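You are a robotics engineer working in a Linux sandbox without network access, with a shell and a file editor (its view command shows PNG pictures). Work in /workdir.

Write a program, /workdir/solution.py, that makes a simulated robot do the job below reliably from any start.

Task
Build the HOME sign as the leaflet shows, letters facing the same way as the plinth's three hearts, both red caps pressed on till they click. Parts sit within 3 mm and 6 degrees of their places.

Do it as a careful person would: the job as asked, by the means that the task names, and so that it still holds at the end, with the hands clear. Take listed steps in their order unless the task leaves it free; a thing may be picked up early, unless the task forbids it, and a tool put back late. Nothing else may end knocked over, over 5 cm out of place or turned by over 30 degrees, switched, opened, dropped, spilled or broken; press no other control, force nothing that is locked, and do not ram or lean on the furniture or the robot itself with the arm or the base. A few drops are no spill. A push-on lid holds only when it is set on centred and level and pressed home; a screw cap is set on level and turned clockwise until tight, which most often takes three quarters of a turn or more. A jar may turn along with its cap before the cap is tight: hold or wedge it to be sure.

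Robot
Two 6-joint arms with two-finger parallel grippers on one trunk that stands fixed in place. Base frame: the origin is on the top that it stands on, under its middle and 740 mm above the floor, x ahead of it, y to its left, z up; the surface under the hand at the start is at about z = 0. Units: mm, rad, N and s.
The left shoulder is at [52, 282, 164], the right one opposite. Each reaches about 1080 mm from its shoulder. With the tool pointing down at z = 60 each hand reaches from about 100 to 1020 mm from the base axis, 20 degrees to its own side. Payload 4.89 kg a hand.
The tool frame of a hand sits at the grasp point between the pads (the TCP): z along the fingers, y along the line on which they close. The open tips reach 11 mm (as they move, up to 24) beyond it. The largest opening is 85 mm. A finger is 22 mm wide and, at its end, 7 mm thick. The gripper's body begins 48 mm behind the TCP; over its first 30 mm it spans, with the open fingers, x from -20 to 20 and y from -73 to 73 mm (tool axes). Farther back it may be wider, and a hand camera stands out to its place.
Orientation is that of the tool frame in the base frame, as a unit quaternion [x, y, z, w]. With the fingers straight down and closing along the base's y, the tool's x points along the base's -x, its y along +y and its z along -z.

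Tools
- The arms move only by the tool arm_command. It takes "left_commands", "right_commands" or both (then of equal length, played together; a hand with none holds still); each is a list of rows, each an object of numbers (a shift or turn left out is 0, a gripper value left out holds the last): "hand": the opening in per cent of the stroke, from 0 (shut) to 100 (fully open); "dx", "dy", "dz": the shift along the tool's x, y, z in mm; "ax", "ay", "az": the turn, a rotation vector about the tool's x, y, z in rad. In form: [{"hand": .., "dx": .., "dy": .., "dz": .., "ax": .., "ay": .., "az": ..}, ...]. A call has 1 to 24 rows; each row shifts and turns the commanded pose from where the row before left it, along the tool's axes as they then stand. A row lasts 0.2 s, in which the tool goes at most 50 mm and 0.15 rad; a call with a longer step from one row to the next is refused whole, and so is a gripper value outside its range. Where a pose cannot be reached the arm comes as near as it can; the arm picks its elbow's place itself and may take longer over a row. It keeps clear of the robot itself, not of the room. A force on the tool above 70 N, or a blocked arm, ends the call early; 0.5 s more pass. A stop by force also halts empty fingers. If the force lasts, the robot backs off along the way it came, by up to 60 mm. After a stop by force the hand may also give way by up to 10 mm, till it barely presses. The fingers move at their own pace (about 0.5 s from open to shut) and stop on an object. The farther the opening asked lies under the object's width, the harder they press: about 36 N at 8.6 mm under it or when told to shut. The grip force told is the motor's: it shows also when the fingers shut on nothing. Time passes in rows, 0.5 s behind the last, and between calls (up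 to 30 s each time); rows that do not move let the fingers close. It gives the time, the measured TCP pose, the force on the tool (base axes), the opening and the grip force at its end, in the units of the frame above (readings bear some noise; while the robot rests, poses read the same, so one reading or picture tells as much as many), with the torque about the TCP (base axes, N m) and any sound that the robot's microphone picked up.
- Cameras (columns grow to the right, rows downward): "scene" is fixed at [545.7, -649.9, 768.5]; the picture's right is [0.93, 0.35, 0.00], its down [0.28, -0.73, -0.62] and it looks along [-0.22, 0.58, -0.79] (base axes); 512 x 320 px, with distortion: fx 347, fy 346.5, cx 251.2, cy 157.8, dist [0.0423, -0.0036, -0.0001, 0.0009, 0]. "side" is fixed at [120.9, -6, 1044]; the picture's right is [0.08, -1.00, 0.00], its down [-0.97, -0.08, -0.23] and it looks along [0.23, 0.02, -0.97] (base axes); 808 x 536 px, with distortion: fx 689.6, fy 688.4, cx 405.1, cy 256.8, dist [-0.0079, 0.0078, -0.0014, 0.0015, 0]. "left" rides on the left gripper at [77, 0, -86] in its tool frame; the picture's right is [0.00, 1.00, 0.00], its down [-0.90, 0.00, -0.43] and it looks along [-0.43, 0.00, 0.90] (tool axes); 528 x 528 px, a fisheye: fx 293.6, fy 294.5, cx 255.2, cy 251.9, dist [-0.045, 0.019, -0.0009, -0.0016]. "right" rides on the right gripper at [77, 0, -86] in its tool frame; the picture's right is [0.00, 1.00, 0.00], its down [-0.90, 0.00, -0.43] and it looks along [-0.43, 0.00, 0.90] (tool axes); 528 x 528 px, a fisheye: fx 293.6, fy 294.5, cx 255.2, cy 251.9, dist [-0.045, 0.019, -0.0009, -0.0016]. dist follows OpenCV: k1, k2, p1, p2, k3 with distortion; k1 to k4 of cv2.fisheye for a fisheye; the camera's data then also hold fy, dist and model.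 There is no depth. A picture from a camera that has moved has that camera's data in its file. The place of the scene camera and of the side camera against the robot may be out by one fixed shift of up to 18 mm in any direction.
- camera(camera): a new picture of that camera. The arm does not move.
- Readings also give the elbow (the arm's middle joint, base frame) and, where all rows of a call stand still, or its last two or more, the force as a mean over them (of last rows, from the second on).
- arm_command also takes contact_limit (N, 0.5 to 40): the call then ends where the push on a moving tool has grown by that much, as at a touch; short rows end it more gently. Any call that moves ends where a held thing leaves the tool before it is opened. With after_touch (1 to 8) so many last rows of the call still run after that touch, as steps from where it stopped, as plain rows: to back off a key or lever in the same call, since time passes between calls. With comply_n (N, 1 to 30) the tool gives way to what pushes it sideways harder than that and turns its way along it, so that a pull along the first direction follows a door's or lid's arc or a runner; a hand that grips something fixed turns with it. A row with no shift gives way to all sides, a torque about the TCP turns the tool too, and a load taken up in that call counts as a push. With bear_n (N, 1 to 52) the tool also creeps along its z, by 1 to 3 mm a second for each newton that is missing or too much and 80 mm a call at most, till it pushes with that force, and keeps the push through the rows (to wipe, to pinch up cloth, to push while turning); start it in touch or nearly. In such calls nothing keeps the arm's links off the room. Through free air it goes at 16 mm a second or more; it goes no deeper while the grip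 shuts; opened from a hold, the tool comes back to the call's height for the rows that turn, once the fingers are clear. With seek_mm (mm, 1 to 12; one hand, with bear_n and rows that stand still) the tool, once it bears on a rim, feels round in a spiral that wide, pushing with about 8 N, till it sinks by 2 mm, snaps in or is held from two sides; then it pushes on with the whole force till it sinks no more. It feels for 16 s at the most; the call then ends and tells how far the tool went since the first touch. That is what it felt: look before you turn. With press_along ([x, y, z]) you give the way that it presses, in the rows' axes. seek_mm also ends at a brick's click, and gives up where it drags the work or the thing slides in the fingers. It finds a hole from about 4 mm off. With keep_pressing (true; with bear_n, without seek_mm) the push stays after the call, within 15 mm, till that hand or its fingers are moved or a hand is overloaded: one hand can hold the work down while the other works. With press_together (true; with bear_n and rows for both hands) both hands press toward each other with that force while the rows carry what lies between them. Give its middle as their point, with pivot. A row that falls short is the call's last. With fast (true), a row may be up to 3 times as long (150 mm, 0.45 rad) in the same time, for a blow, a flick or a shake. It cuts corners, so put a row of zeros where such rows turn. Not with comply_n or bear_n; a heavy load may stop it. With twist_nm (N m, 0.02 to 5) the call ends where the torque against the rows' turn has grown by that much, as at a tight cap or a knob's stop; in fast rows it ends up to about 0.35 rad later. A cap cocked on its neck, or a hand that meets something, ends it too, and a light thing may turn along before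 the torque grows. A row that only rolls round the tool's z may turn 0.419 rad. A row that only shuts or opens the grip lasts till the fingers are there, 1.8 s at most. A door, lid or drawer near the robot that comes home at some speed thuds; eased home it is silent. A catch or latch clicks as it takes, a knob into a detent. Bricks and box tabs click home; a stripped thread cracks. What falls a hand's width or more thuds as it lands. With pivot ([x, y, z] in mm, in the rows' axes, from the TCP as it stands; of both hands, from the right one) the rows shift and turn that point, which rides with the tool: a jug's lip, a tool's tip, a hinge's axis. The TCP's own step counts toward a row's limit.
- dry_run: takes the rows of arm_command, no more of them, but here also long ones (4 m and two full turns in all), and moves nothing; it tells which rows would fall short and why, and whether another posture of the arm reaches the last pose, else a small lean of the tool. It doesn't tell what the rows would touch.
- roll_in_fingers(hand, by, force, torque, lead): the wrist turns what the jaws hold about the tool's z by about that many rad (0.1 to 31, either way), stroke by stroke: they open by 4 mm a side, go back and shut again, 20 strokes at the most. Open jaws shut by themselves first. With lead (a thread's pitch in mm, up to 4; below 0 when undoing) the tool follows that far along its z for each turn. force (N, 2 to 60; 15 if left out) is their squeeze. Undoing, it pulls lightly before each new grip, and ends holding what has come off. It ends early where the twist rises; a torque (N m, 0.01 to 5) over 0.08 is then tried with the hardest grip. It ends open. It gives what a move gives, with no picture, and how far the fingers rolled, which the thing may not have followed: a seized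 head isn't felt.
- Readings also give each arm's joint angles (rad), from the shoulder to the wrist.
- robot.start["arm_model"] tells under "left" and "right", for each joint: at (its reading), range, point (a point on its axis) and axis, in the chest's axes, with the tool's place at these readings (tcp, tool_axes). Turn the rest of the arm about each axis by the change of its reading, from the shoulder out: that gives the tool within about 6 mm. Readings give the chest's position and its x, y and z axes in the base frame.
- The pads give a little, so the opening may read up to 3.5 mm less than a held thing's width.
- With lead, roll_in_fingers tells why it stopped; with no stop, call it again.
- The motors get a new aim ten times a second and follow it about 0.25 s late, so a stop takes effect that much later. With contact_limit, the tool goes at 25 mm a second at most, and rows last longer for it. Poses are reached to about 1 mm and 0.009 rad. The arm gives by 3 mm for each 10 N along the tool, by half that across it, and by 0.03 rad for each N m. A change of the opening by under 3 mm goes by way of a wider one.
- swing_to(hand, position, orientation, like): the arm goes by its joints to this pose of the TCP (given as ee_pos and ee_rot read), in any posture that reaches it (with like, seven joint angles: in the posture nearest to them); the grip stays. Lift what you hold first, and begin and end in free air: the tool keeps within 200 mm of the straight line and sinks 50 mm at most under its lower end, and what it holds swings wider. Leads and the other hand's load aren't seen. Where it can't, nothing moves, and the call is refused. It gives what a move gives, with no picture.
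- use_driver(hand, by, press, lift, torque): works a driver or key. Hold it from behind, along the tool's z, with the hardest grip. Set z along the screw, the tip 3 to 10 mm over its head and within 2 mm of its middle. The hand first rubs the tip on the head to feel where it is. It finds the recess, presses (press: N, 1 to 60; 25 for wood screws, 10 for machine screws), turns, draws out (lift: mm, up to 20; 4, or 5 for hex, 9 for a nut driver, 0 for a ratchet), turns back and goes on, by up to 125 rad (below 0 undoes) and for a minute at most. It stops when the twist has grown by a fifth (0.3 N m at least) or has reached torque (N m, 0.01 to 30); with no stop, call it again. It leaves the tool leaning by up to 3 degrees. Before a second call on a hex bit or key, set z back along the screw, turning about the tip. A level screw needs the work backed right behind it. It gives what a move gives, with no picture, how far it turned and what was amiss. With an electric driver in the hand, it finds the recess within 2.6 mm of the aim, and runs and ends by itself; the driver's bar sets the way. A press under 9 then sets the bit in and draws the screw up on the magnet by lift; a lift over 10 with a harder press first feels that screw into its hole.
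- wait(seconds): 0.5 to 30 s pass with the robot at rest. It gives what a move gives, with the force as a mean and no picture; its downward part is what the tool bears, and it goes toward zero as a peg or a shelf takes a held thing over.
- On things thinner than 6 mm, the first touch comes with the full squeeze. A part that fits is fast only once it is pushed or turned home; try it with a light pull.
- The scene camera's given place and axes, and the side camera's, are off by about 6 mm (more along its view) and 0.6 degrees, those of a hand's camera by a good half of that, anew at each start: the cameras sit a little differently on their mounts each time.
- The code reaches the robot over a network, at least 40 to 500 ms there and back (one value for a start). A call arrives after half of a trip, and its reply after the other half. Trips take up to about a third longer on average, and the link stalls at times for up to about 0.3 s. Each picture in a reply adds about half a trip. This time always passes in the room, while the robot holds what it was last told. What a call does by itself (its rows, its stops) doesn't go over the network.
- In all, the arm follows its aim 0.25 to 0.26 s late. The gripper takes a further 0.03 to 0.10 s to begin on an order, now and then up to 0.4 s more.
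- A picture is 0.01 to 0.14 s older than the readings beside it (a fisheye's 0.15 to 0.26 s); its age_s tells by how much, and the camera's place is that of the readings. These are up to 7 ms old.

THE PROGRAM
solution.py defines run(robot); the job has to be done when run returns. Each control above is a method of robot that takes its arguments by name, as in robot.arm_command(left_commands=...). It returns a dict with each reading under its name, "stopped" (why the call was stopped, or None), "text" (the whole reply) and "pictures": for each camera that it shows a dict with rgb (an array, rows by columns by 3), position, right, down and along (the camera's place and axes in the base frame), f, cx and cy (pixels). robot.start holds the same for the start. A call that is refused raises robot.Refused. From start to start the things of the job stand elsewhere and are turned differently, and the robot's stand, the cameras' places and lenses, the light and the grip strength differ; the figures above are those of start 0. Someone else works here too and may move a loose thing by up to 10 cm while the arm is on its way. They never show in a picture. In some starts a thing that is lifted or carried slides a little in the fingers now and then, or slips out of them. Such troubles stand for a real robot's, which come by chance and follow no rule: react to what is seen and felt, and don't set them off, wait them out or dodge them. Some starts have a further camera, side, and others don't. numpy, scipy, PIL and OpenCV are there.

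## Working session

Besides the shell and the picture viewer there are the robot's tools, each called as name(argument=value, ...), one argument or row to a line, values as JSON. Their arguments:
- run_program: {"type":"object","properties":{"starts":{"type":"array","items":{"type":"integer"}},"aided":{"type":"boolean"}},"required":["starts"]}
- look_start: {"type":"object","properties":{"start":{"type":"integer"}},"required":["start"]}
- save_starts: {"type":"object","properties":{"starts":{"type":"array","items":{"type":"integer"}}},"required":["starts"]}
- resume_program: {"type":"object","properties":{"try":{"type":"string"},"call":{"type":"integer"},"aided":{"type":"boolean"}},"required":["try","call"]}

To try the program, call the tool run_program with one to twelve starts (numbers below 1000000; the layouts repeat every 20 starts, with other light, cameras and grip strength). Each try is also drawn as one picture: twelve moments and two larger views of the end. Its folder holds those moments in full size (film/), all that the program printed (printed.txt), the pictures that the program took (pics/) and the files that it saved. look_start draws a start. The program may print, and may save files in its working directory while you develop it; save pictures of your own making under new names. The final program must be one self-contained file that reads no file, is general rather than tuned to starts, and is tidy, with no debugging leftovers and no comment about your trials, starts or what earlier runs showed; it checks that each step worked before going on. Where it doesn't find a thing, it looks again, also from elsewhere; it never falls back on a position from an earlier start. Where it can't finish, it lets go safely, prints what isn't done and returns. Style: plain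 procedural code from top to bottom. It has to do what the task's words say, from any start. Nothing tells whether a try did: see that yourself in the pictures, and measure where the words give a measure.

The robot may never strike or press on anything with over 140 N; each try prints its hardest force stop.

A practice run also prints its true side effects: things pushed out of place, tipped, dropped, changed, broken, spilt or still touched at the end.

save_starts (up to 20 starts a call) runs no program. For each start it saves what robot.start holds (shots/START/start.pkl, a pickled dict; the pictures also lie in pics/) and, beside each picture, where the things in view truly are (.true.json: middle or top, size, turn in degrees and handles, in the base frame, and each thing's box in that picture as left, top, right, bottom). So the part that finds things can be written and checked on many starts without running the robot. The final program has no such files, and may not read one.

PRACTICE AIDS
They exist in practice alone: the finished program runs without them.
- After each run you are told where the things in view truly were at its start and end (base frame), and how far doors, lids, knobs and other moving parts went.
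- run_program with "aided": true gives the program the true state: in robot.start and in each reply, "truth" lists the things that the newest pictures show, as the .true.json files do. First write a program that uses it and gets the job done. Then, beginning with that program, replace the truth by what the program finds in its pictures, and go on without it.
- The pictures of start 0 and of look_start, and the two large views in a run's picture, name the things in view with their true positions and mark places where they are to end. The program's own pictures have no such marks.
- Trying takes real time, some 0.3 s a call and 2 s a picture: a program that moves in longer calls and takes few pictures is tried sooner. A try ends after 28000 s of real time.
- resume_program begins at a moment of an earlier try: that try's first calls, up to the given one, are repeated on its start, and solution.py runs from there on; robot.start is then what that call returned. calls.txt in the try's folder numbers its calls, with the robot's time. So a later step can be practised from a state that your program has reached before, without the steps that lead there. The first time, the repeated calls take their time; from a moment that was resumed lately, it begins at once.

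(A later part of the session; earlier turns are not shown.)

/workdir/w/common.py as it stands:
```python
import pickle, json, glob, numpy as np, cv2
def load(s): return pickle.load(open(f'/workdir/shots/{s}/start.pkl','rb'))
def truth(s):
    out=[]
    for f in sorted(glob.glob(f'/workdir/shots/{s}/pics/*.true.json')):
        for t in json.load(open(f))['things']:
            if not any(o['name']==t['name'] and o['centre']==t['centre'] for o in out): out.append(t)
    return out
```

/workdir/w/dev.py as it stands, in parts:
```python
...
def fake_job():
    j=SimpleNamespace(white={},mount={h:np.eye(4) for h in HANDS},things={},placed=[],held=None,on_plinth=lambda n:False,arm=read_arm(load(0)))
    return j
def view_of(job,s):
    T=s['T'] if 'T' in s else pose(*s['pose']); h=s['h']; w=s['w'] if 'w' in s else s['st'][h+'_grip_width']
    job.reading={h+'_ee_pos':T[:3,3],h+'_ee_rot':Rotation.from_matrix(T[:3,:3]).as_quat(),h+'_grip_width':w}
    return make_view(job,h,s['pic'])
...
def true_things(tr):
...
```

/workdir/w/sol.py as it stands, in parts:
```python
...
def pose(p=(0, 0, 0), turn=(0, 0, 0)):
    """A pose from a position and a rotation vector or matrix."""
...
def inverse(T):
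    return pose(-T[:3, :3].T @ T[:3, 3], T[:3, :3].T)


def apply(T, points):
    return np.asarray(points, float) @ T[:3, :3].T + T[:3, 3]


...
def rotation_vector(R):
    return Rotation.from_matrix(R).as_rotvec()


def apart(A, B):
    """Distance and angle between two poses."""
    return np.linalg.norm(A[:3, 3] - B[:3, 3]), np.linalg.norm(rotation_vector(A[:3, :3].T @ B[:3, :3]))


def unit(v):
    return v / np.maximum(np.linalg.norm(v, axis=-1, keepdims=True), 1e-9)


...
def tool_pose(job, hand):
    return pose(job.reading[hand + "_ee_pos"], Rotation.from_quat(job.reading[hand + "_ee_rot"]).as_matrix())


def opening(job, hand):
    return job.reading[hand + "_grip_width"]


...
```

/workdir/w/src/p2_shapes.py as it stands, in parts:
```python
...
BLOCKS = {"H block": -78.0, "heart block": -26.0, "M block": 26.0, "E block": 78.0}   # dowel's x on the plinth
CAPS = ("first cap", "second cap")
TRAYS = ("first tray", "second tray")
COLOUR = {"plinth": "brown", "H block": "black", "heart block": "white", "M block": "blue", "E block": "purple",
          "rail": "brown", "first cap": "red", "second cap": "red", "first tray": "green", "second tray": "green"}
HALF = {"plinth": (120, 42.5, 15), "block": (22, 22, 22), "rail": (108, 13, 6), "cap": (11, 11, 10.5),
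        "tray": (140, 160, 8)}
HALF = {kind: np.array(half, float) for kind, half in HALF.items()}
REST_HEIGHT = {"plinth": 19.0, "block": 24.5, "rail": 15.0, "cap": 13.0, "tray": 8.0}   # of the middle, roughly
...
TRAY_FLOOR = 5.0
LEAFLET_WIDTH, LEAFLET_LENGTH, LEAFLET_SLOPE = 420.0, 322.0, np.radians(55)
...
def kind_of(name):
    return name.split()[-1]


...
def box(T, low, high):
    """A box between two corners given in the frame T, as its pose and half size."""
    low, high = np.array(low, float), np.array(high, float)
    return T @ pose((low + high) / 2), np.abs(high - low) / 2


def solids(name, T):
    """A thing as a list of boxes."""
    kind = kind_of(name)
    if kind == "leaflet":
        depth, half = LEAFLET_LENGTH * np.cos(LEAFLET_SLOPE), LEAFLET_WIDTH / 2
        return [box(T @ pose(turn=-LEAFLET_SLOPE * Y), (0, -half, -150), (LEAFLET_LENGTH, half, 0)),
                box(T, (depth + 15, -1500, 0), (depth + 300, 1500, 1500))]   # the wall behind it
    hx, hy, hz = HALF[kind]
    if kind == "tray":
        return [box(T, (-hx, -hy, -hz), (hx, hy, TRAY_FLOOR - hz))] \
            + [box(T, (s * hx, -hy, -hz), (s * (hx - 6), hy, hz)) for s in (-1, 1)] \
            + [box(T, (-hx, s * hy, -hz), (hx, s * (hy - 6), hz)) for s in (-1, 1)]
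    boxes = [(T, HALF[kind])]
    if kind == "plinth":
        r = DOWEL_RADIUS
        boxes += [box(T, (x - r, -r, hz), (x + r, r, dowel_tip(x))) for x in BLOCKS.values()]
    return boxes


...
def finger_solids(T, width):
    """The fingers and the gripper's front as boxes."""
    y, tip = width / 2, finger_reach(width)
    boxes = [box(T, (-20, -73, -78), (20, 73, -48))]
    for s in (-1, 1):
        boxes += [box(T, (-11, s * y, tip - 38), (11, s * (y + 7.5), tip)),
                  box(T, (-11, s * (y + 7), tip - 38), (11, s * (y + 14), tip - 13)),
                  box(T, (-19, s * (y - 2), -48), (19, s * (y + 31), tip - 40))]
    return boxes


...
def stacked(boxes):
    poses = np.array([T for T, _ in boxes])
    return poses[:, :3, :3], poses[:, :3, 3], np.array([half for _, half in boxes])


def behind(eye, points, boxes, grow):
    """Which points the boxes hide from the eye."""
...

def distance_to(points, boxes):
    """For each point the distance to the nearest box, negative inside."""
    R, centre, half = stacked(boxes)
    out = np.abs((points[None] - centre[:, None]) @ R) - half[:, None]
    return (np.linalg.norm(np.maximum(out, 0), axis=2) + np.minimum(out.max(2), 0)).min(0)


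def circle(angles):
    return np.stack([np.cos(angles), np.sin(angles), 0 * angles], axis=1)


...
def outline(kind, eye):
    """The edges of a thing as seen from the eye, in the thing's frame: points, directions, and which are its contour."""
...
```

```bash
cd /workdir; cat w/t1.py; cat w/meas.py | head -80; python3 - <<'E'
import sys; sys.path.insert(0,'w')
from common import *
for t in truth(3): print(t)
E
```

```text
from dev import *
data={}
def use(job,v,TT):
    job.things=TT; cam=camera_pose(job,v)
    for n,T in TT.items():
        if n=='leaflet': continue
        h=HALF[kind_of(n)]
        pts={'top':np.array([[.55,.55,1],[-.55,.55,1],[.55,-.55,1],[-.55,-.55,1]])*h}
        if 'cap' in n: pts={'top':np.array([[0,0,3.]])}
        if n=='rail': pts={'top':np.array([[-30,0,3.],[30,0,3],[0,0,3]])}
        if 'tray' in n: pts={'top':np.array([[.6,.6,-.4],[-.6,.6,-.4],[.6,-.6,-.4],[-.6,-.6,-.4]])*h,'out':np.array([[1.15,.6,-1],[-1.15,.6,-1]])*h}
        if 'block' in n or n=='plinth':
            e=apply(inverse(T),cam[:3,3]); pts['side']=np.array([d*h for d in (X,-X,Y) if unit(e-d*h)@d>.4]).reshape(-1,3)
        for k,p in pts.items():
            if not len(p): continue
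            P=apply(T,p); ok=visible(job,v,P,n,6); c=sample(v.rgb,project(v.lens,cam,P)[None])[0][ok]
            if len(c): data.setdefault((COLOUR[n],kind_of(n),k),[]).append(np.stack(tints(c),1))
for s in (23,25,31,33,37):
    S=pickle.load(open(f'../runs/007_start{s}/shots.pkl','rb')); job=fake_job(); TT=true_things(sum([x['truth'] for x in S[:4]],[]))
    for x in S: use(job,view_of(job,x),TT)
    print(job.white)
for s in range(20):
    d=load(s); job=fake_job(); job.reading=d
    for h in HANDS: use(job,make_view(job,h,d['pictures'][h]),true_things(truth(s)))
for k,v in sorted(data.items()):
    v=np.vstack(v); print(k,len(v),*np.percentile(v,[2,50,98],axis=0).T)
S=pickle.load(open('../runs/005_start0/shots.pkl','rb')); job=fake_job(); ims=[]
job.mount['right']=pose((2.54,.42,-1.53),(-.0025,.0069,.0053)); job.white={h:np.ones(3,np.float32) for h in HANDS}
for x in [pickle.load(open('../runs/004_start0/shots.pkl','rb'))[9]]+[x for x in S if x['tag'] in('rail at','cap lift')][:2]:
    v=view_of(job,x); v.rgb=255*(v.rgb/255).clip(0)**.5; ims.append(draw(job,v,{'boxes':finger_solids(v.tool,v.width)},k=1.5)[390:])
S=pickle.load(open('../runs/007_start25/shots.pkl','rb')); job=fake_job(); TT=true_things(sum([x['truth'] for x in S[:4]],[])); job.things=TT
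ims.append(draw(job,view_of(job,S[3]),TT,k=1.5)[:600])
sheet(ims,2)
from common import *
from scipy.spatial.transform import Rotation as Rot
from scipy.optimize import least_squares
np.set_printoptions(suppress=True,linewidth=200,precision=3)
S=pickle.load(open('../runs/004_start0/shots.pkl','rb'))
def cam(s,m):
    c=s['pic']; C=np.array([c['right'],c['down'],c['along']]).T
    return C@Rot.from_rotvec(m[3:]).as_matrix(), c['position']+C@m[:3]
def proj(s,m,P,k=None):
    c=s['pic']; R,p=cam(s,m); X=(P-p)@R
    r=np.hypot(X[:,0],X[:,1]); th=np.arctan2(r,X[:,2]); d=c['dist']; t2=th*th
    td=th*(1+t2*(d[0]+t2*(d[1]+t2*(d[2]+t2*d[3]))))/np.maximum(r,1e-9)
    return np.c_[c['f']*X[:,0]*td+c['cx'],c['fy']*X[:,1]*td+c['cy']]
def box(h,c0,eye,step=5):
    P=[];T=[]
    e=eye-c0
    for a in range(3):
        b,c=(a+1)%3,(a+2)%3
        for sb in(-1,1):
            for sc in(-1,1):
                P.append((a,b,c,sb,sc,sb*e[b]>h[b],sc*e[c]>h[c]))
    return [q[:5] for q in P if q[5] or q[6]]
par=dict(m0=2.6,m1=.45,m2=-1.5,m3=-.0025,m4=.0066,m5=.0056,px=315,py=-43,pyaw=-np.pi/2,L=120,W=42.5,H=33,Z0=0,d0=-78,d1=-26,d2=26,d3=78,dy=0,dr=4,t0=99,t1=63,tr=3.3,
  bx=477,by=31,byaw=np.radians(43),bz=22,B=22,BH=22,bh=4.8,rx=379,ry=-346,ryaw=np.radians(37),rz=19,RL=108,RW=13,RH=6,rh=5,rd=78,cx=427,cy=-69,cr=10.5,ch=21,cd=10)
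names=list(par); x0=np.array([par[k] for k in names],float)
def Rz(a): return Rot.from_euler('z',a).as_matrix()
def model(q,s,q0):
    # q0 fixes the topology
    out=[]
    eye=cam(s,np.array([q0['m%d'%i] for i in range(6)]))[1]
    def addbox(tag,fc,fh,fy,n):
        R0=Rz(fy(q0)); e=R0.T@(eye-fc(q0)); h=fh(q); R=Rz(fy(q))
        for a,b,c,sb,sc in box(fh(q0),np.zeros(3),e):
            k=n[a]; P=np.zeros((k,3)); P[:,a]=np.linspace(-.88,.88,k)*h[a]; P[:,b]=sb*h[b]; P[:,c]=sc*h[c]
            T=np.zeros((k,3)); T[:,a]=1
            out.append((tag,P@R.T+fc(q),T@R.T))
    def circ(tag,c,r,n=16):
        a=np.arange(n)*2*np.pi/n
        out.append((tag,c+r*np.c_[np.cos(a),np.sin(a),0*a],np.c_[-np.sin(a),np.cos(a),0*a]))
    if s['tag']=='plinth':
        addbox('pl',lambda q:np.array([q['px'],q['py'],(q['H']+q['Z0'])/2]),lambda q:np.array([q['L'],q['W'],(q['H']-q['Z0'])/2]),lambda q:q['pyaw'],(40,15,4))
        for i in range(4):
            c=np.array([q['px'],q['py'],0])+Rz(q['pyaw'])@[q['d%d'%i],q['dy'],0]
            t='t0' if i in(0,3) else 't1'
            u=(c-eye)*[1,1,0]; u/=np.linalg.norm(u); v=np.array([-u[1],u[0],0])
            zz=np.linspace(38,par[t]-4,10 if t=='t0' else 5)
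            for sg in(-1,1): out.append(('dowel',c+sg*q['dr']*v+zz[:,None]*[0,0,1],np.tile([0,0,1.],(len(zz),1))))
            a=np.linspace(-.9,.9,7)
            out.append(('tip',c+[0,0,q[t]]+3.3*(np.cos(a)[:,None]*u+np.sin(a)[:,None]*v),-np.sin(a)[:,None]*u+np.cos(a)[:,None]*v))
    if s['tag']=='blue':
        addbox('blk',lambda q:np.array([q['bx'],q['by'],q['bz']]),lambda q:np.array([q['B'],q['B'],q['BH']]),lambda q:q['byaw'],(12,12,8))
        circ('bhole',np.array([q['bx'],q['by'],q['bz']+q['BH']]),q['bh'])
    if s['tag']=='rail':
        addbox('rail',lambda q:np.array([q['rx'],q['ry'],q['rz']]),lambda q:np.array([q['RL'],q['RW'],q['RH']]),lambda q:q['ryaw'],(40,6,2))
        for sg in(-1,1): circ('rhole',np.array([q['rx'],q['ry'],q['rz']+q['RH']])+Rz(q['ryaw'])@[sg*q['rd'],0,0],q['rh'])
    return sum([[t]*len(P) for t,P,T in out],[]),np.vstack([P for t,P,T in out]),np.vstack([T for t,P,T in out])
S=[s for s in S if s['tag']!='cap']
x=x0.copy()
for rng in (4,3,2,2,2):
    q0=dict(zip(names,x)); obs=[]
    for s in S:
        tags,P,T=model(q0,s,q0); uv=proj(s,x[:6],P); t=proj(s,x[:6],P+.5*T)-uv; t/=np.linalg.norm(t,axis=1)[:,None]; n=np.c_[-t[:,1],t[:,0]]
        o=np.arange(-rng-1,rng+1.01,.25); g=uv[:,None]+o[None,:,None]*n[:,None]
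        img=cv2.GaussianBlur(s['pic']['rgb'].astype(np.float32),(0,0),.6)
        pr=cv2.remap(img,g[...,0].astype(np.float32),g[...,1].astype(np.float32),cv2.INTER_CUBIC)
        gr=np.linalg.norm(pr[:,4:]-pr[:,:-4],axis=2); oo=o[2:-2]
        k=np.argmax(gr*np.exp(-.5*(oo/rng)**2),1); i=np.arange(len(k))
        for _ in range(4): k=np.clip(k,1,len(oo)-2); k=k+(gr[i,k+1]>gr[i,k]).astype(int)-(gr[i,k-1]>gr[i,k])
        ok=(k>1)&(k<len(oo)-2); k=np.clip(k,2,len(oo)-3)
        a,b,c=gr[i,k-2],gr[i,k],gr[i,k+2]; d=oo[k]+.5*np.clip(.5*(a-c)/np.minimum(a-2*b+c,-1e-6),-1,1)
        ok&=(b>8)&(uv[:,1]>3)&(np.hypot(uv[:,0]-264,uv[:,1]-264)<290)&(uv[:,0]>3)&(uv[:,0]<524)&((uv[:,1]<290)|((abs(uv[:,0]-253)<85)&(uv[:,1]<410)))
        obs.append((uv+d[:,None]*n,n,ok,np.array(tags)))
    def res(x,parts=False):
        q=dict(zip(names,x)); r=[]
        for s,(u,n,ok,_) in zip(S,obs):
            r.append((((proj(s,x[:6],model(q,s,q0)[1])-u)*n).sum(1))[ok])
        return r if parts else np.r_[np.concatenate(r),(x-x0)*.01]
    x=least_squares(res,x,loss='cauchy',f_scale=max(.4,rng/6),x_scale='jac',max_nfev=6).x
    r=res(x,True); print(rng,np.median(abs(np.concatenate(r))))
print({k:round(float(v),4) for k,v in zip(names,x)})
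{'name': 'sign plinth', 'centre': [224.0, -92.0, 50.0], 'size': [240.0, 85.0, 99.0], 'yaw': -4.0, 'tilt': 0, 'foot_top_z': [0.0, 99.0], 'box': [-33, -47, 106, 102]}
{'name': 'black letter block', 'centre': [470.0, 63.0, 27.0], 'size': [44.0, 44.0, 44.0], 'yaw': -71.0, 'tilt': 0, 'foot_top_z': [5.0, 49.0], 'box': [79, 95, 138, 146]}
{'name': 'white letter block', 'centre': [384.0, 244.0, 27.0], 'size': [44.0, 44.0, 44.0], 'yaw': 27.0, 'tilt': 0, 'foot_top_z': [5.0, 49.0], 'box': [212, 20, 265, 70]}
{'name': 'blue letter block', 'centre': [402.0, 148.0, 27.0], 'size': [44.0, 44.0, 44.0], 'yaw': 98.0, 'tilt': 0, 'foot_top_z': [5.0, 49.0], 'box': [135, 39, 193, 88]}
{'name': 'purple letter block', 'centre': [280.0, 84.0, 27.0], 'size': [44.0, 44.0, 44.0], 'yaw': -73.0, 'tilt': 0, 'foot_top_z': [5.0, 49.0], 'box': [84, -34, 161, 28]}
{'name': 'sign rail', 'centre': [327.0, -370.0, 18.0], 'size': [216.0, 26.0, 12.0], 'yaw': 162.0, 'tilt': 11, 'foot_top_z': [5.0, 31.0], 'box': [-57, 100, -35, 155]}
{'name': 'red dowel cap', 'centre': [315.0, -198.0, 10.0], 'size': [22.0, 21.0, 21.0], 'yaw': -85.0, 'tilt': 0, 'foot_top_z': [0.0, 21.0], 'box': [-12, 57, 10, 82]}
{'name': 'red dowel cap', 'centre': [201.0, -519.0, 15.0], 'size': [22.0, 21.0, 21.0], 'yaw': -133.0, 'tilt': 0, 'foot_top_z': [5.0, 26.0]}
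{'name': 'sign leaflet', 'centre': [645.0, -125.0, 133.0], 'size': [420.0, 193.0, 265.0], 'yaw': -90.0, 'tilt': 0, 'foot_top_z': [0.0, 265.0], 'box': [-65, 169, 160, 404]}
{'name': 'letter tray', 'centre': [357.0, 166.0, 8.0], 'size': [280.0, 320.0, 16.0], 'yaw': -90.0, 'tilt': 0, 'foot_top_z': [0.0, 16.0], 'box': [30, -58, 310, 168]}
{'name': 'rail tray', 'centre': [349.0, -427.0, 8.0], 'size': [280.0, 320.0, 16.0], 'yaw': -95.0, 'tilt': 0, 'foot_top_z': [0.0, 16.0], 'box': [-64, 11, 35, 195]}
```

View /workdir/w/a.png

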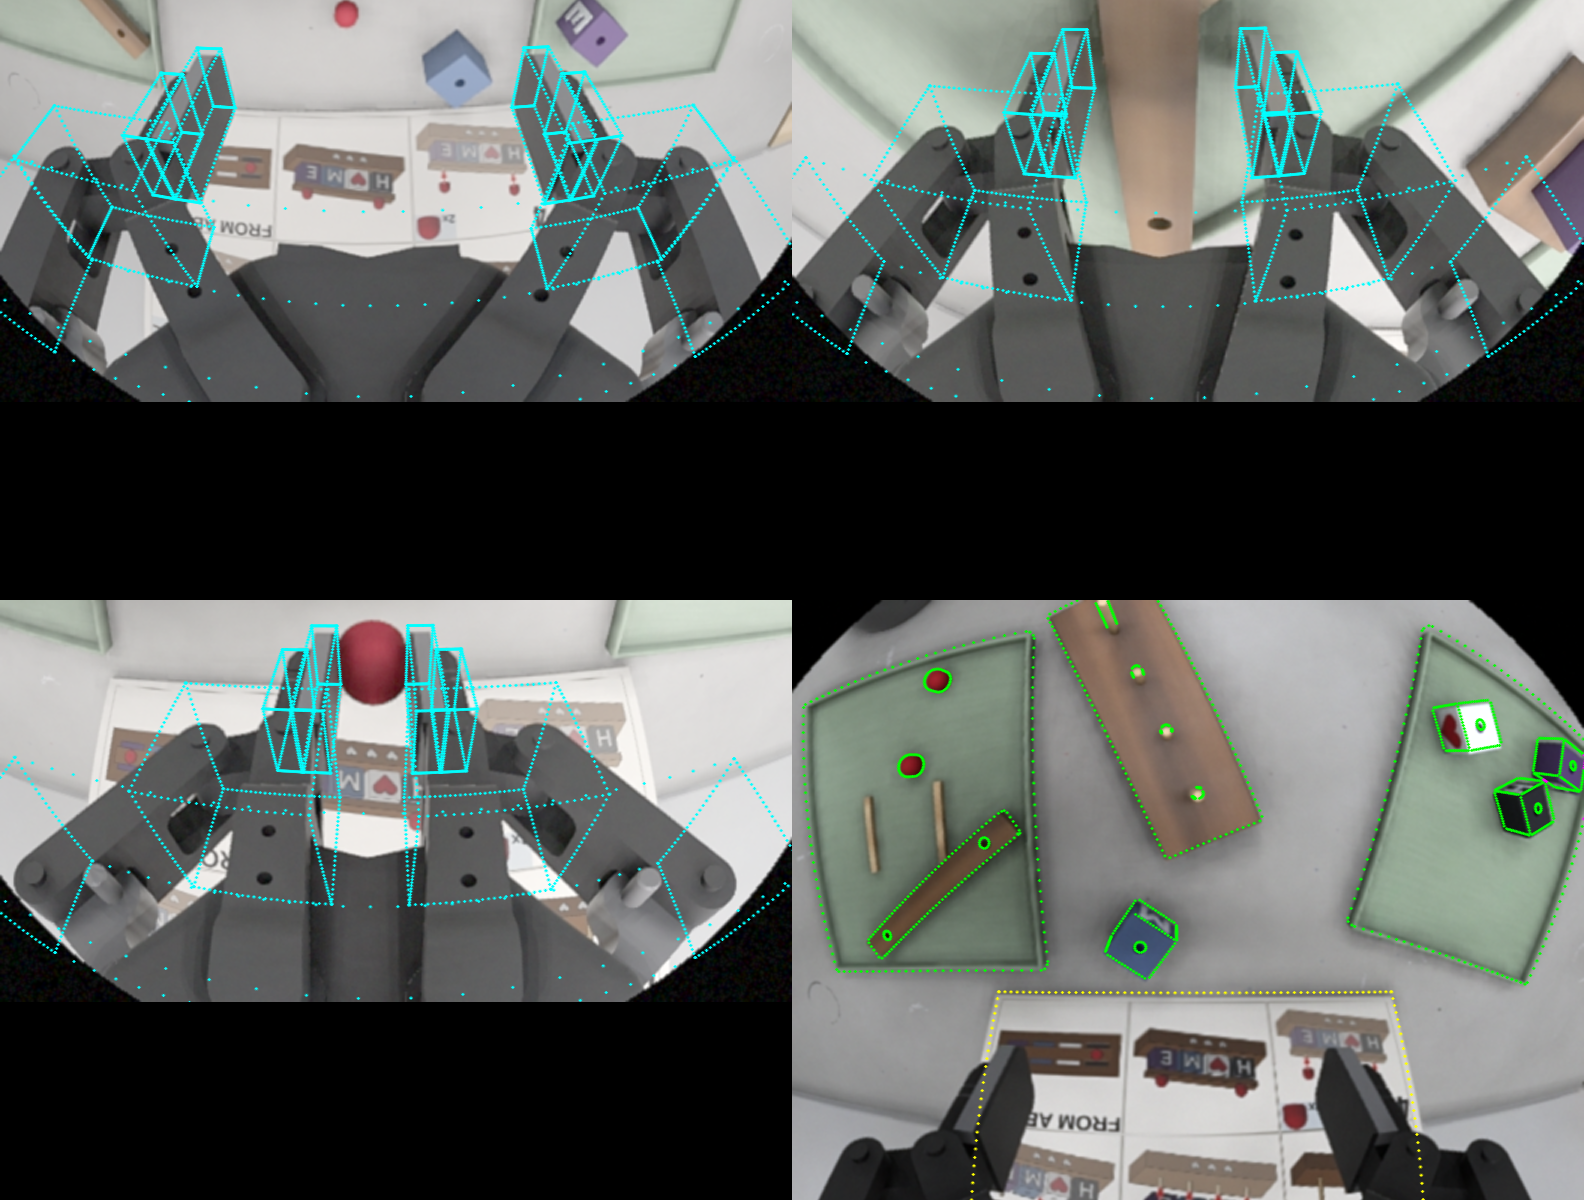

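View /workdir/start0/pics/000_side.png

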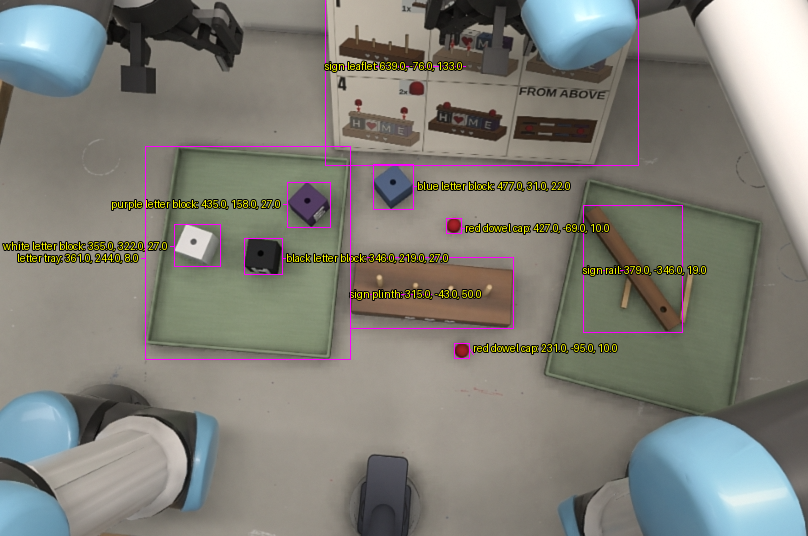

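```bash
cd /workdir/w; python3 - <<'E'
import re
f='src/p2_shapes.py'; s=open(f).read()
s=s.replace("boxes = [box(T, (-20, -73, -78), (20, 73, -48))]","boxes = [box(T, (-20, -73, -78), (20, 73, -53))]")
s=s.replace("""        return [box(T, (-hx, -hy, -hz), (hx, hy, TRAY_FLOOR - hz))] \\
            + [box(T, (s * hx, -hy, -hz), (s * (hx - 6), hy, hz)) for s in (-1, 1)] \\
            + [box(T, (-hx, s * hy, -hz), (hx, s * (hy - 6), hz)) for s in (-1, 1)]
""","""        boxes = [box(T, (-hx, -hy, -hz), (hx, hy, TRAY_FLOOR - hz))]
        for s in (-1, 1):   # the rims, and the two ribs that a tray may have
            boxes += [box(T, (s * hx, -hy, -hz), (s * (hx - 6), hy, hz)),
                      box(T, (-hx, s * hy, -hz), (hx, s * (hy - 6), hz)),
                      box(T, (s * 41, -40, -hz), (s * 49, 40, 5))]
        return boxes
""")
a=s.index('def distance_to'); b=s.index('def circle')
s=s[:a]+'''def gaps(first, second):
    """The room between each box of one list and each of another, along their best separating axis."""
    (Ra, ca, ha), (Rb, cb, hb) = stacked(first), stacked(second)
    a, b = np.broadcast_arrays(Ra.transpose(0, 2, 1)[:, None], Rb.transpose(0, 2, 1)[None])
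    crossed = np.cross(a[:, :, :, None], b[:, :, None]).reshape(len(ca), len(cb), 9, 3)
    axes = np.concatenate([a, b, unit(crossed + 1e-7 * Z)], axis=2)
    spans = np.abs(axes @ Ra[:, None]) @ ha[:, None, :, None] + np.abs(axes @ Rb[None]) @ hb[None, :, :, None]
    return (np.abs(axes @ (cb[None] - ca[:, None])[..., None]) - spans).max(axis=(2, 3))


'''+s[b:]
open(f,'w').write(s)
E
cat > src/p3_view.py <<'E'


# ---------------------------------------------------------------- pictures

def make_view(job, hand, picture):
    """A hand camera's picture, freed of its colour cast, with all that is needed to measure in it."""
    axes = np.column_stack([picture["right"], picture["down"], picture["along"]])
    rgb = cv2.GaussianBlur(np.asarray(picture["rgb"], np.float32), (0, 0), 0.6)
    if hand not in job.white:
        job.white[hand] = white_balance(rgb)
    lit = cv2.erode((cv2.blur(rgb.max(2), (5, 5)) > 12).astype(np.uint8), np.ones((9, 9), np.uint8))
    lit = cv2.fillConvexPoly(np.zeros_like(lit), cv2.convexHull(cv2.findNonZero(lit)), 1)
    lit = cv2.erode(lit, np.ones((7, 7), np.uint8), borderValue=0)
    rgb = rgb / job.white[hand]
    level = np.percentile(rgb[:rgb.shape[0] // 2, :, 1][lit[:rgb.shape[0] // 2] > 0], 65)
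    rgb = rgb * np.float32(150 / level)
    return SimpleNamespace(hand=hand, given=pose(picture["position"], Rotation.from_matrix(axes).as_matrix()),
                           lens=picture, rgb=rgb, lit=lit, colours=colour_maps(rgb),
                           fingers=finger_solids(tool_pose(job, hand), opening(job, hand)))


def white_balance(rgb):
    """The colour cast of a picture that shows mostly the grey table."""
    pixels = rgb[:rgb.shape[0] // 2:3, ::3].reshape(-1, 3)
    pixels = pixels[(pixels.min(1) > 40) & (pixels.max(1) < 245)]
    tint = np.log(pixels[:, [0, 2]] / pixels[:, [1]])
    tint = tint[(np.abs(tint[:, 0] - tint[:, 1]) < 0.4) & (np.abs(tint.sum(1)) < 0.5)]
    tint = tint[tint.sum(1) > np.percentile(tint.sum(1), 85) - 0.15]   # leaves out the green trays
    red, blue = np.exp(np.median(tint, axis=0))
    return np.array([red, 1, blue], np.float32)


def ramp(values, zero, one):
    return np.clip((values - zero) / (one - zero), 0, 1)


def colour_maps(rgb):
    """For each colour of the kit, how much each pixel looks like it, from 0 to 1."""
    logs = np.log(cv2.GaussianBlur(rgb, (0, 0), 0.6) + 8)
    red, blue, light = logs[..., 0] - logs[..., 1], logs[..., 2] - logs[..., 1], logs.max(2) - np.float32(np.log(158))
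    around = cv2.medianBlur(np.clip(rgb[::4, ::4, 1], 0, 255).astype(np.uint8), 45)
    standing_out = logs[..., 1] - np.log(cv2.resize(around, rgb.shape[1::-1]).astype(np.float32) + 8)
    return {"green": ramp(red, -0.03, -0.07) * ramp(blue, -0.02, -0.06),
            "brown": ramp(red, 0.04, 0.09) * ramp(blue, -0.01, -0.06) * ramp(red, 0.7, 0.5),
            "blue": ramp(red, -0.06, -0.12) * ramp(blue, 0.08, 0.14),
            "purple": ramp(red, -0.06, 0.0) * ramp(blue, 0.16, 0.26) * ramp(red - blue, 0.15, 0.0),
            "red": ramp(red, 0.45, 0.75),
            "black": ramp(light, -0.5, -0.75) * ramp(np.abs(red), 0.17, 0.1) * ramp(np.abs(blue - 0.06), 0.2, 0.13),
            "white": ramp(standing_out, 0.04, 0.2) * ramp(np.abs(red), 0.12, 0.08) * ramp(np.abs(blue - 0.04), 0.14, 0.1)}


def camera_pose(job, view):
    return view.given @ job.mount[view.hand]


def distorted(lens, angle):
    return angle * np.polyval([*lens["dist"][3::-1], 1], angle * angle)


def project(lens, camera, points):
    """Pixels of points in a fisheye picture."""
    local = (points - camera[:3, 3]) @ camera[:3, :3]
    off_axis = np.maximum(np.hypot(local[..., 0], local[..., 1]), 1e-9)
    scale = distorted(lens, np.minimum(np.arctan2(off_axis, local[..., 2]), 1.5)) / off_axis
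    return local[..., :2] * scale[..., None] * (lens["f"], lens["fy"]) + (lens["cx"], lens["cy"])


def onto_plane(lens, camera, pixels, height):
    """Where the rays through these pixels meet a level plane."""
    flat = (pixels - (lens["cx"], lens["cy"])) / (lens["f"], lens["fy"])
    angles = np.linspace(0, 1.5, 200)
    angle = np.interp(np.linalg.norm(flat, axis=1), distorted(lens, angles), angles)
    rays = np.column_stack([unit(flat) * np.sin(angle)[:, None], np.cos(angle)]) @ camera[:3, :3].T
    return camera[:3, 3] + rays * ((height - camera[2, 3]) / np.minimum(rays[:, 2], -0.01))[:, None]


def sample(image, pixels, method=cv2.INTER_LINEAR):
    """The image's values at a table of pixels."""
    return cv2.remap(image, pixels.astype(np.float32), None, method)


def visible(job, view, points, name=None, grow=1.5):
    """Which points show in the picture: inside it, and not behind the fingers or a known thing other than name."""
    camera = camera_pose(job, view)
    boxes = view.fingers + ROBOT_BODY
    for other, T in job.things.items():
        if other != name and kind_of(other) != "tray":
            boxes += solids(other, T)
    inside = sample(view.lit, project(view.lens, camera, points)[None], cv2.INTER_NEAREST)[0] > 0
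    return inside & ~behind(camera[:3, 3], points, boxes, grow)
E
cat > src/p4_find.py <<'E'


# ---------------------------------------------------------------- finding and measuring

RESTING = (20, 20, 2, 0.01, 0.01, 0.5)   # how far a thing on the table may be from a guess: x, y, z and turns
ANYHOW = (20, 20, 10, 0.3, 0.3, 0.5)


def edge_matches(job, view, name, T, reach):
    """Pairs the visible outline of a thing at T with the picture's edges that lie within reach pixels of it."""
    camera = camera_pose(job, view)
    points, ways, contour = outline(kind_of(name), apply(inverse(T), camera[:3, 3]))
    pixels = project(view.lens, camera, apply(T, points))
    tangent = unit(project(view.lens, camera, apply(T, points + 0.5 * ways)) - pixels)
    normal = tangent[:, ::-1] * (1, -1)
    offsets = np.arange(-reach - 1, reach + 1.01, 0.25)
    across = pixels[:, None] + offsets[:, None] * normal[:, None]
    profile = sum(sample(view.rgb, across + s * tangent[:, None], cv2.INTER_CUBIC) for s in (-0.8, 0.8)) / 2
    slope = np.linalg.norm(profile[:, 4:] - profile[:, :-4], axis=2)
    before, here, after, offsets = slope[:, :-4], slope[:, 2:-2], slope[:, 4:], offsets[4:-4]
    peaks = (here >= slope[:, 1:-3]) & (here > slope[:, 3:-1]) & (here > 3)
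    best = np.arange(len(points)), np.argmax(peaks * np.sqrt(here) * np.exp(-(offsets / reach) ** 2), axis=1)
    curve = np.minimum(before[best] - 2 * here[best] + after[best], -1e-6)
    offset = offsets[best[1]] + np.clip(0.25 * (before[best] - after[best]) / curve, -0.3, 0.3)
    seen = visible(job, view, apply(T, points), name)
    strength = seen * peaks[best] * ramp(here[best], 2, 8)
    inward = np.sign(((project(view.lens, camera, T[:3, 3]) - pixels) * normal).sum(1))[:, None] * normal
    colour = sample(view.colours[COLOUR[name]], pixels[:, None] + [[2.5], [-2.5]] * inward[:, None])
    return SimpleNamespace(points=points, pixels=pixels, normal=normal, offset=offset, strength=strength, seen=seen,
                           colour=(colour[:, 0] - colour[:, 1])[seen & contour])


def nudged(T, by, axes):
    """A pose shifted and turned about its own origin, along the given axes."""
    return pose(T[:3, 3] + axes @ by[:3], pose(turn=axes @ by[3:])[:3, :3] @ T[:3, :3])


def fit(job, name, guess, views, spread, reaches=(5, 4, 3, 2, 2), axes=np.eye(3), calibrate=False):
    """The pose near the guess at which a thing's outline lies best on the pictures' edges.

    With calibrate, the place of the camera on its hand is corrected as well.
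    """
    T, hand = guess, views[0].hand
    steps = np.diag([0.01] * 3 + [1e-4] * 3)
    for reach in reaches:
        slopes, offsets, strengths = [], [], []
        for view in views:
            match, camera = edge_matches(job, view, name, T, reach), camera_pose(job, view)
            trials = [(nudged(T, step, axes), camera) for step in steps]
            trials += [(T, camera @ pose(step[:3], step[3:])) for step in steps if calibrate]
            moves = [project(view.lens, C, apply(P, match.points)) - match.pixels for P, C in trials]
            slopes.append((np.array(moves) * match.normal).sum(2).T / np.resize(steps.diagonal(), len(trials)))
            offsets.append(match.offset)
            strengths.append(match.strength)
        slopes, offsets, strengths = np.vstack(slopes), np.concatenate(offsets), np.concatenate(strengths)
        off = [*(T[:3, 3] - guess[:3, 3]) @ axes, *rotation_vector(T[:3, :3] @ guess[:3, :3].T) @ axes]
        allowed = np.array(spread, float)
        if calibrate:
            off += [*job.mount[hand][:3, 3], *rotation_vector(job.mount[hand][:3, :3])]
            allowed = np.append(allowed, [3] * 3 + [0.01] * 3)
        change = np.zeros(len(off))
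        for _ in range(4):
            weights = 2 * strengths / (1 + ((offsets - slopes @ change) / (0.12 * reach ** 1.5)) ** 2) / reach
            prior = 1 / (allowed ** 2 + (off + change) ** 2 / 9)
            change = np.linalg.solve((slopes.T * weights) @ slopes + np.diag(prior), (slopes.T * weights) @ offsets - prior * off)
        T = nudged(T, change[:6], axes)
        if calibrate:
            job.mount[hand] = job.mount[hand] @ pose(change[6:9], change[9:])
    return T


def evidence(job, name, T, view):
    """How much of a thing at T the picture would show, and how well its edges and colour are borne out, 0 to 1."""
    match = edge_matches(job, view, name, T, 2)
    edges = (match.strength * ramp(np.abs(match.offset), 1.4, 0.5)).sum() / max(match.seen.sum(), 10)
    return SimpleNamespace(shown=match.seen.mean(), edges=edges, colour=match.colour.sum() / max(len(match.colour), 5))


def colour_scores(job, view, name, image, spots):
    """For rows of x, y, z and yaw: how well the thing's top is filled with its colour, and its surroundings aren't."""
    half, camera = HALF[kind_of(name)], camera_pose(job, view)
    normals = np.repeat([X, Y, -X, -Y], 5, axis=0)
    border = (normals + np.cross(Z, normals) * np.tile(np.linspace(-0.8, 0.8, 5), 4)[:, None]) * half
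    if kind_of(name) == "cap":
        border, half = unit(border) * half, half * (1, 1, 0.2)
    cos, sin = np.cos(spots[:, 3:]), np.sin(spots[:, 3:])

    def placed(points):
        x, y, z = np.moveaxis(points, -1, 0)
        return spots[:, None, :3] + np.stack([cos * x - sin * y, sin * x + cos * y, z + 0 * cos], axis=-1)

    facing = ((camera[:3, 3] - placed(border)) * (placed(normals) - spots[:, None, :3])).sum(2) > 0
    inner = placed(np.vstack([border - 3 * normals, 0.5 * border[1::2]]) + half[2] * Z)
    outer = placed(border + 4 * normals + np.where(facing, -half[2], half[2])[..., None] * Z)
    inner, outer = (sample(image, project(view.lens, camera, points)).mean(1) for points in (inner, outer))
    return (inner[:, 0] / (inner[:, 1] + 0.05) - outer[:, 0] / (outer[:, 1] + 0.05)) * np.minimum(inner[:, 1], outer[:, 1]) ** 0.3


def colour_search(job, view, name, height):
    """The likeliest upright pose of a thing with its middle at this height, from its colour alone, or None."""
    kind, camera, colour = kind_of(name), camera_pose(job, view), view.colours[COLOUR[name]]
    rows, columns = np.mgrid[2:colour.shape[0]:4, 2:colour.shape[1]:4]
    pixels = np.column_stack([columns.ravel(), rows.ravel()])
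    points = onto_plane(view.lens, camera, pixels, height)
    free = np.linalg.norm(points - camera[:3, 3], axis=1) < 2.2 * (camera[2, 3] - height)
    seeds = free & (colour[rows, columns].ravel() > 0.5)
    if seeds.sum() < 5 or visible(job, view, points[seeds], name, 3).sum() < 5:
        return None
    free &= visible(job, view, points, name, 3)
    known = cv2.resize(free.reshape(rows.shape).astype(np.float32), colour.shape[::-1]) * view.lit
    image = np.dstack([colour * known, known])
    step = max(3, HALF[kind][1] / 6)
    cells = np.unique(np.round(onto_plane(view.lens, camera, pixels[seeds & free], height + HALF[kind][2] / 2)[:, :2] / step), axis=0)
    yaws = {"cap": [0], "block": np.arange(6) * np.pi / 12}.get(kind, np.arange(24) * np.pi / 24)
    random = np.random.default_rng(0)
    spots = random.permutation([(*(cell * step), height, yaw) for cell in random.permutation(cells)[:1000] for yaw in yaws])[:6000]
    for scale in (1.5, 1, 0.5, 0.25):
        best = spots[np.argsort(-colour_scores(job, view, name, image, spots))[:20]]
        spots = np.vstack([best, np.repeat(best, 25, axis=0) + scale * random.normal(size=(25 * len(best), 4)) * (step, step, 0, 0.07)])
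    scores = colour_scores(job, view, name, image, spots)
    x, y, z, yaw = spots[np.argmax(scores)]
    job.debug = scores.max()
    return pose((x, y, z), yaw * Z) if scores.max() > 0.35 else None


def contrast(job, views, points, across):
    """How clearly the pictures show an edge through each point, 0 to 1, with the given step leading across it."""
    total, count = np.zeros(points.shape[:2]), np.zeros(points.shape[:2])
    for view in views:
        camera = camera_pose(job, view)
        first, second = (sample(view.rgb, project(view.lens, camera, points + s * across)) for s in (-1, 1))
        seen = sample(view.lit, project(view.lens, camera, points), cv2.INTER_NEAREST) > 0
        seen &= np.minimum(first.max(2), second.max(2)) > 70
        total += seen * ramp(np.linalg.norm(first - second, axis=2), 4, 25)
        count += seen
    return total / (count + 0.3)


def find_leaflet(job, views):
    """The pose of the leaflet's foot, from its lower edge and its two sides, or None."""
    xs, ys = np.arange(300, 800, 2.0), np.arange(-700, 700, 10.0)
    feet = []
    for yaw in np.radians(np.arange(-8, 8.1, 1)):
        grid = apply(pose(turn=yaw * Z), xs[:, None, None] * X + ys[:, None] * Y)
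        lines = cv2.blur(contrast(job, views, grid, 2 * X), (int(LEAFLET_WIDTH / 10), 1), borderType=cv2.BORDER_CONSTANT)
        feet += [(line.max(), x, yaw, line) for x, line in zip(xs, lines)]
    fine, half = np.arange(-700, 700, 2.0), int(LEAFLET_WIDTH / 4)
    best, found = 0.5, None
    for _, x, yaw, line in sorted(feet, key=lambda foot: -foot[0])[:40]:
        foot = pose(turn=yaw * Z) @ pose(x * X)
        grid = apply(foot @ pose(turn=-LEAFLET_SLOPE * Y), fine[:, None, None] * Y + np.arange(5, 200, 10)[:, None] * X)
        sides = contrast(job, views, grid, 2 * Y).mean(1)
        scores = (np.interp(fine, ys, line)[half:-half] + sides[:-2 * half] + sides[2 * half:]) / 3
        if scores.max() > best:
            best, found = scores.max(), foot @ pose(fine[half + np.argmax(scores)] * Y)
    job.debug = best
    return found
E
python3 - <<'E'
f='/workdir/w/src/p2_shapes.py'; s=open(f).read()
s=s.replace('''def solids(name, T):''','''ROBOT_BODY = [box(pose(), (-100, -50, 0), (50, 50, 25)), box(pose(), (-60, -30, 0), (30, 30, 1100))] \\
    + [box(pose((60, y, 0)), (-85, -85, 0), (85, 85, 230)) for y in (-420, 420)]


def solids(name, T):''')
open(f,'w').write(s)
E
cat > t2.py <<'E'
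from dev import *
for s in (23,25,31,33,37):
    S=pickle.load(open(f'../runs/007_start{s}/shots.pkl','rb')); job=fake_job(); TT=true_things(sum([x['truth'] for x in S[:4]],[]))
    V=[view_of(job,x) for x in S[:4]]
    t=time.time(); L=find_leaflet(job,V[2:]); print(s,'leaflet',job.debug,None if L is None else (L[:3,3]-TT['leaflet'][:3,3],apart(L,TT['leaflet'])[1]),time.time()-t)
    job.things={'leaflet':TT['leaflet']}
    for vi,v in enumerate(V):
      job.things={'leaflet':TT['leaflet']}
      for n in ['plinth',*TRAYS,*BLOCKS,'rail',*CAPS]:
        t=time.time(); job.debug=0; T=colour_search(job,v,n,REST_HEIGHT[kind_of(n)]); t1=time.time()-t
        cands=[m for m in TT if m!='leaflet' and COLOUR[m]==COLOUR[n] and kind_of(m)==kind_of(n)]
        if T is None:
            sh=max(evidence(job,m,TT[m],v).shown for m in cands if 1)
            if sh>.6 and not n.startswith('second'): print('  ',vi,n,'missed',round(job.debug,2),round(sh,2))
            continue
        F=fit(job,n,T,[v],RESTING); e=evidence(job,n,F,v); err=min(np.linalg.norm(F[:3,3]-TT[m][:3,3]) for m in cands)
        if e.edges>.5: job.things[n]=F
        if err>7 or e.edges<.7 or e.colour<.5: print('  ',vi,n,'%.2f shown %.2f edges %.2f col %.2f err %.1f t %.2f'%(job.debug,e.shown,e.edges,e.colour,err,time.time()-t))
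E
python3 t2.py
```

```text
23 leaflet 0.6200567457985926 (array([-2.5, -1. ,  0. ]), np.float64(0.0)) 1.093658685684204
   0 plinth 0.45 shown 0.51 edges 0.28 col 0.17 err 834.3 t 1.50
   0 first tray 0.65 shown 1.00 edges 0.93 col 0.44 err 8.5 t 0.16
   0 second tray 0.65 shown 1.00 edges 0.93 col 0.44 err 8.5 t 0.25
   0 H block 0.93 shown 1.00 edges 0.97 col 0.89 err 8.8 t 0.09
   0 E block 0.93 shown 1.00 edges 0.90 col 1.00 err 8.7 t 0.24
   0 rail 0.44 shown 0.39 edges 0.30 col 0.07 err 1113.4 t 0.33
   1 first tray 0.75 shown 1.00 edges 0.96 col 0.61 err 12.0 t 0.19
   1 second tray 0.75 shown 1.00 edges 0.96 col 0.61 err 12.0 t 0.20
   1 H block 0.80 shown 0.81 edges 0.84 col 0.42 err 10.3 t 0.23
   1 heart block 0.67 shown 0.99 edges 0.34 col 0.25 err 575.3 t 0.27
   2 plinth 0.83 shown 0.72 edges 0.97 col 0.98 err 7.8 t 0.22
   2 first tray 0.51 shown 1.00 edges 0.47 col 0.06 err 28.1 t 0.16
   2 second tray 0.51 shown 1.00 edges 0.47 col 0.06 err 28.1 t 0.16
   2 H block 0.93 shown 1.00 edges 0.70 col 0.74 err 2.0 t 0.11
   2 rail 0.50 shown 0.80 edges 0.42 col 0.47 err 1057.2 t 0.21
   3 first tray 0.78 shown 0.90 edges 0.90 col 0.81 err 7.1 t 0.15
   3 second tray 0.78 shown 0.90 edges 0.90 col 0.81 err 7.1 t 0.16
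   3 heart block 0.95 shown 1.00 edges 0.87 col 0.38 err 5.4 t 0.22
25 leaflet 0.6461349442385049 (array([ 6.5, -5. ,  0. ]), np.float64(0.0)) 1.2023108005523682
   0 plinth 0.45 shown 0.57 edges 0.30 col 0.19 err 883.1 t 0.24
   0 first tray 0.83 shown 1.00 edges 0.96 col 0.63 err 16.5 t 0.15
   0 second tray 0.83 shown 1.00 edges 0.96 col 0.63 err 16.5 t 0.13
   0 H block 0.94 shown 1.00 edges 0.92 col 0.92 err 8.4 t 0.09
   0 heart block 0.95 shown 1.00 edges 0.80 col 0.38 err 7.4 t 0.10
   0 M block 0.55 shown 0.85 edges 0.44 col 0.17 err 1030.3 t 0.10
   0 rail 0.38 shown 0.83 edges 0.28 col 0.11 err 1120.7 t 0.22
   1 first tray 0.84 shown 1.00 edges 0.81 col 0.67 err 10.0 t 0.15
   1 second tray 0.84 shown 1.00 edges 0.81 col 0.67 err 10.0 t 0.15
   1 H block 0.41 shown 0.89 edges 0.32 col 0.02 err 422.6 t 0.10
   1 heart block 0.61 shown 0.81 edges 0.22 col 0.17 err 520.4 t 0.14
   2 first tray 0.80 shown 0.92 edges 0.97 col 0.80 err 12.0 t 0.19
   2 second tray 0.80 shown 0.92 edges 0.97 col 0.80 err 12.0 t 0.19
   2 rail 0.48 shown 0.78 edges 0.27 col 0.20 err 1000.1 t 0.36
   3 first tray 0.88 shown 1.00 edges 0.97 col 0.73 err 12.0 t 0.18
   3 second tray 0.88 shown 1.00 edges 0.97 col 0.73 err 12.0 t 0.18
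31 leaflet 0.6685717801975831 (array([ 2.54, -4.29,  0.  ]), np.float64(2.4284279216161307e-17)) 1.2727439403533936
   0 plinth 0.47 shown 0.79 edges 0.43 col 0.25 err 900.1 t 0.34
   0 first tray 0.63 shown 0.71 edges 0.86 col 0.17 err 10.0 t 0.15
   0 second tray 0.63 shown 0.71 edges 0.86 col 0.17 err 10.0 t 0.15
   0 heart block 0.78 shown 0.86 edges 0.84 col 0.29 err 6.8 t 0.12
   0 M block 0.51 shown 1.00 edges 0.35 col 0.30 err 930.0 t 0.11
   0 rail 0.47 shown 1.00 edges 0.28 col 0.30 err 1063.2 t 0.28
   1 plinth 0.74 shown 0.57 edges 0.78 col 0.62 err 11.9 t 0.21
   1 heart block 0.95 shown 1.00 edges 0.82 col 0.40 err 7.3 t 0.18
   1 E block 0.70 shown 0.79 edges 0.40 col 0.00 err 56.9 t 0.23
   2 plinth 0.64 shown 0.35 edges 0.35 col 0.17 err 51.8 t 0.31
   2 first tray 0.59 shown 0.93 edges 0.88 col 0.72 err 8.2 t 0.16
   2 second tray 0.59 shown 0.93 edges 0.88 col 0.72 err 8.2 t 0.29
   2 heart block 0.95 shown 1.00 edges 0.82 col 0.43 err 4.7 t 0.19
   2 rail 0.48 shown 0.49 edges 0.37 col 0.13 err 304.2 t 0.32
   3 plinth 0.48 shown 0.60 edges 0.37 col 0.38 err 62.4 t 0.24
   3 first tray 0.68 shown 0.97 edges 0.82 col 0.91 err 7.1 t 0.23
   3 second tray 0.68 shown 0.97 edges 0.82 col 0.91 err 7.1 t 0.23
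   3 heart block 0.95 shown 1.00 edges 0.89 col 0.45 err 4.6 t 0.22
33 leaflet 0.6610063404324314 (array([ 6.5, -3. ,  0. ]), np.float64(0.0)) 0.8982927799224854
   0 plinth 0.45 shown 0.60 edges 0.35 col 0.19 err 892.1 t 0.18
   0 first tray 0.68 shown 0.94 edges 0.82 col 0.34 err 6.2 t 0.12
   0 second tray 0.68 shown 0.94 edges 0.82 col 0.34 err 6.2 t 0.12
   0 H block 0.93 shown 1.00 edges 0.86 col 0.84 err 7.5 t 0.09
   0 heart block 0.95 shown 1.00 edges 0.90 col 0.59 err 7.3 t 0.20
   0 M block 0.95 shown 1.00 edges 1.00 col 0.98 err 8.2 t 0.13
   0 E block 0.95 shown 1.00 edges 1.00 col 0.89 err 7.5 t 0.13
   0 rail 0.44 shown 0.46 edges 0.36 col 0.12 err 1120.7 t 0.30
   1 first tray 0.91 shown 1.00 edges 0.94 col 0.67 err 8.2 t 0.20
   1 second tray 0.91 shown 1.00 edges 0.94 col 0.67 err 8.2 t 0.20
   1 heart block 0.65 shown 0.92 edges 0.33 col 0.19 err 539.5 t 0.22
   2 plinth 0.92 shown 1.00 edges 0.97 col 0.92 err 10.6 t 0.26
   2 first tray 0.66 shown 1.00 edges 0.89 col 0.78 err 14.0 t 0.22
   2 second tray 0.66 shown 1.00 edges 0.89 col 0.78 err 14.0 t 0.21
   2 H block 0.92 shown 1.00 edges 0.85 col 0.93 err 7.1 t 0.16
   2 heart block 0.95 shown 1.00 edges 0.79 col 0.69 err 7.0 t 0.21
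   2 M block 0.95 shown 1.00 edges 0.94 col 1.00 err 7.3 t 0.18
   2 E block 0.95 shown 1.00 edges 0.93 col 0.99 err 7.1 t 0.19
   2 rail 0.47 shown 1.00 edges 0.33 col 0.15 err 995.0 t 0.27
   2 first cap 0.95 shown 1.00 edges 1.00 col 1.00 err 11.7 t 0.14
   3 first tray 0.87 shown 1.00 edges 0.93 col 0.79 err 9.6 t 0.25
   3 second tray 0.87 shown 1.00 edges 0.93 col 0.79 err 9.6 t 0.25
   3 heart block 0.94 shown 1.00 edges 0.89 col 0.49 err 5.3 t 0.22
37 leaflet 0.652906383020743 (array([-1.51, -2.32,  0.  ]), np.float64(0.017453292519943316)) 1.150972843170166
   0 plinth 0.42 shown 0.71 edges 0.16 col 0.13 err 806.4 t 0.23
   0 first tray 0.80 shown 0.84 edges 0.84 col 0.62 err 8.4 t 0.14
   0 second tray 0.80 shown 0.84 edges 0.84 col 0.62 err 8.4 t 0.14
   0 heart block 0.63 shown 0.72 edges 0.26 col 0.03 err 400.1 t 0.10
   0 rail 0.39 shown 1.00 edges 0.12 col 0.07 err 1153.8 t 0.26
   1 first tray 0.89 shown 1.00 edges 1.00 col 0.26 err 15.4 t 0.18
   1 second tray 0.89 shown 1.00 edges 1.00 col 0.26 err 15.4 t 0.17
   1 heart block 0.95 shown 1.00 edges 0.85 col 0.37 err 6.0 t 0.15
   1 first cap 0.95 shown 1.00 edges 1.00 col 1.00 err 7.7 t 0.26
   2 first tray 0.87 shown 0.87 edges 1.00 col 0.17 err 13.5 t 0.15
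   2 second tray 0.87 shown 0.87 edges 1.00 col 0.17 err 13.5 t 0.14
   2 heart block 0.94 shown 1.00 edges 0.94 col 0.48 err 6.2 t 0.16
   2 rail 0.47 shown 0.94 edges 0.30 col 0.15 err 1057.8 t 0.25
   3 first tray 0.73 shown 0.75 edges 0.94 col 0.34 err 13.8 t 0.38
   3 second tray 0.73 shown 0.75 edges 0.94 col 0.34 err 13.8 t 0.20
   3 heart block 0.95 shown 1.00 edges 0.84 col 0.43 err 4.2 t 0.27
   3 rail 0.86 shown 0.95 edges 0.72 col 0.95 err 7.6 t 0.19
```

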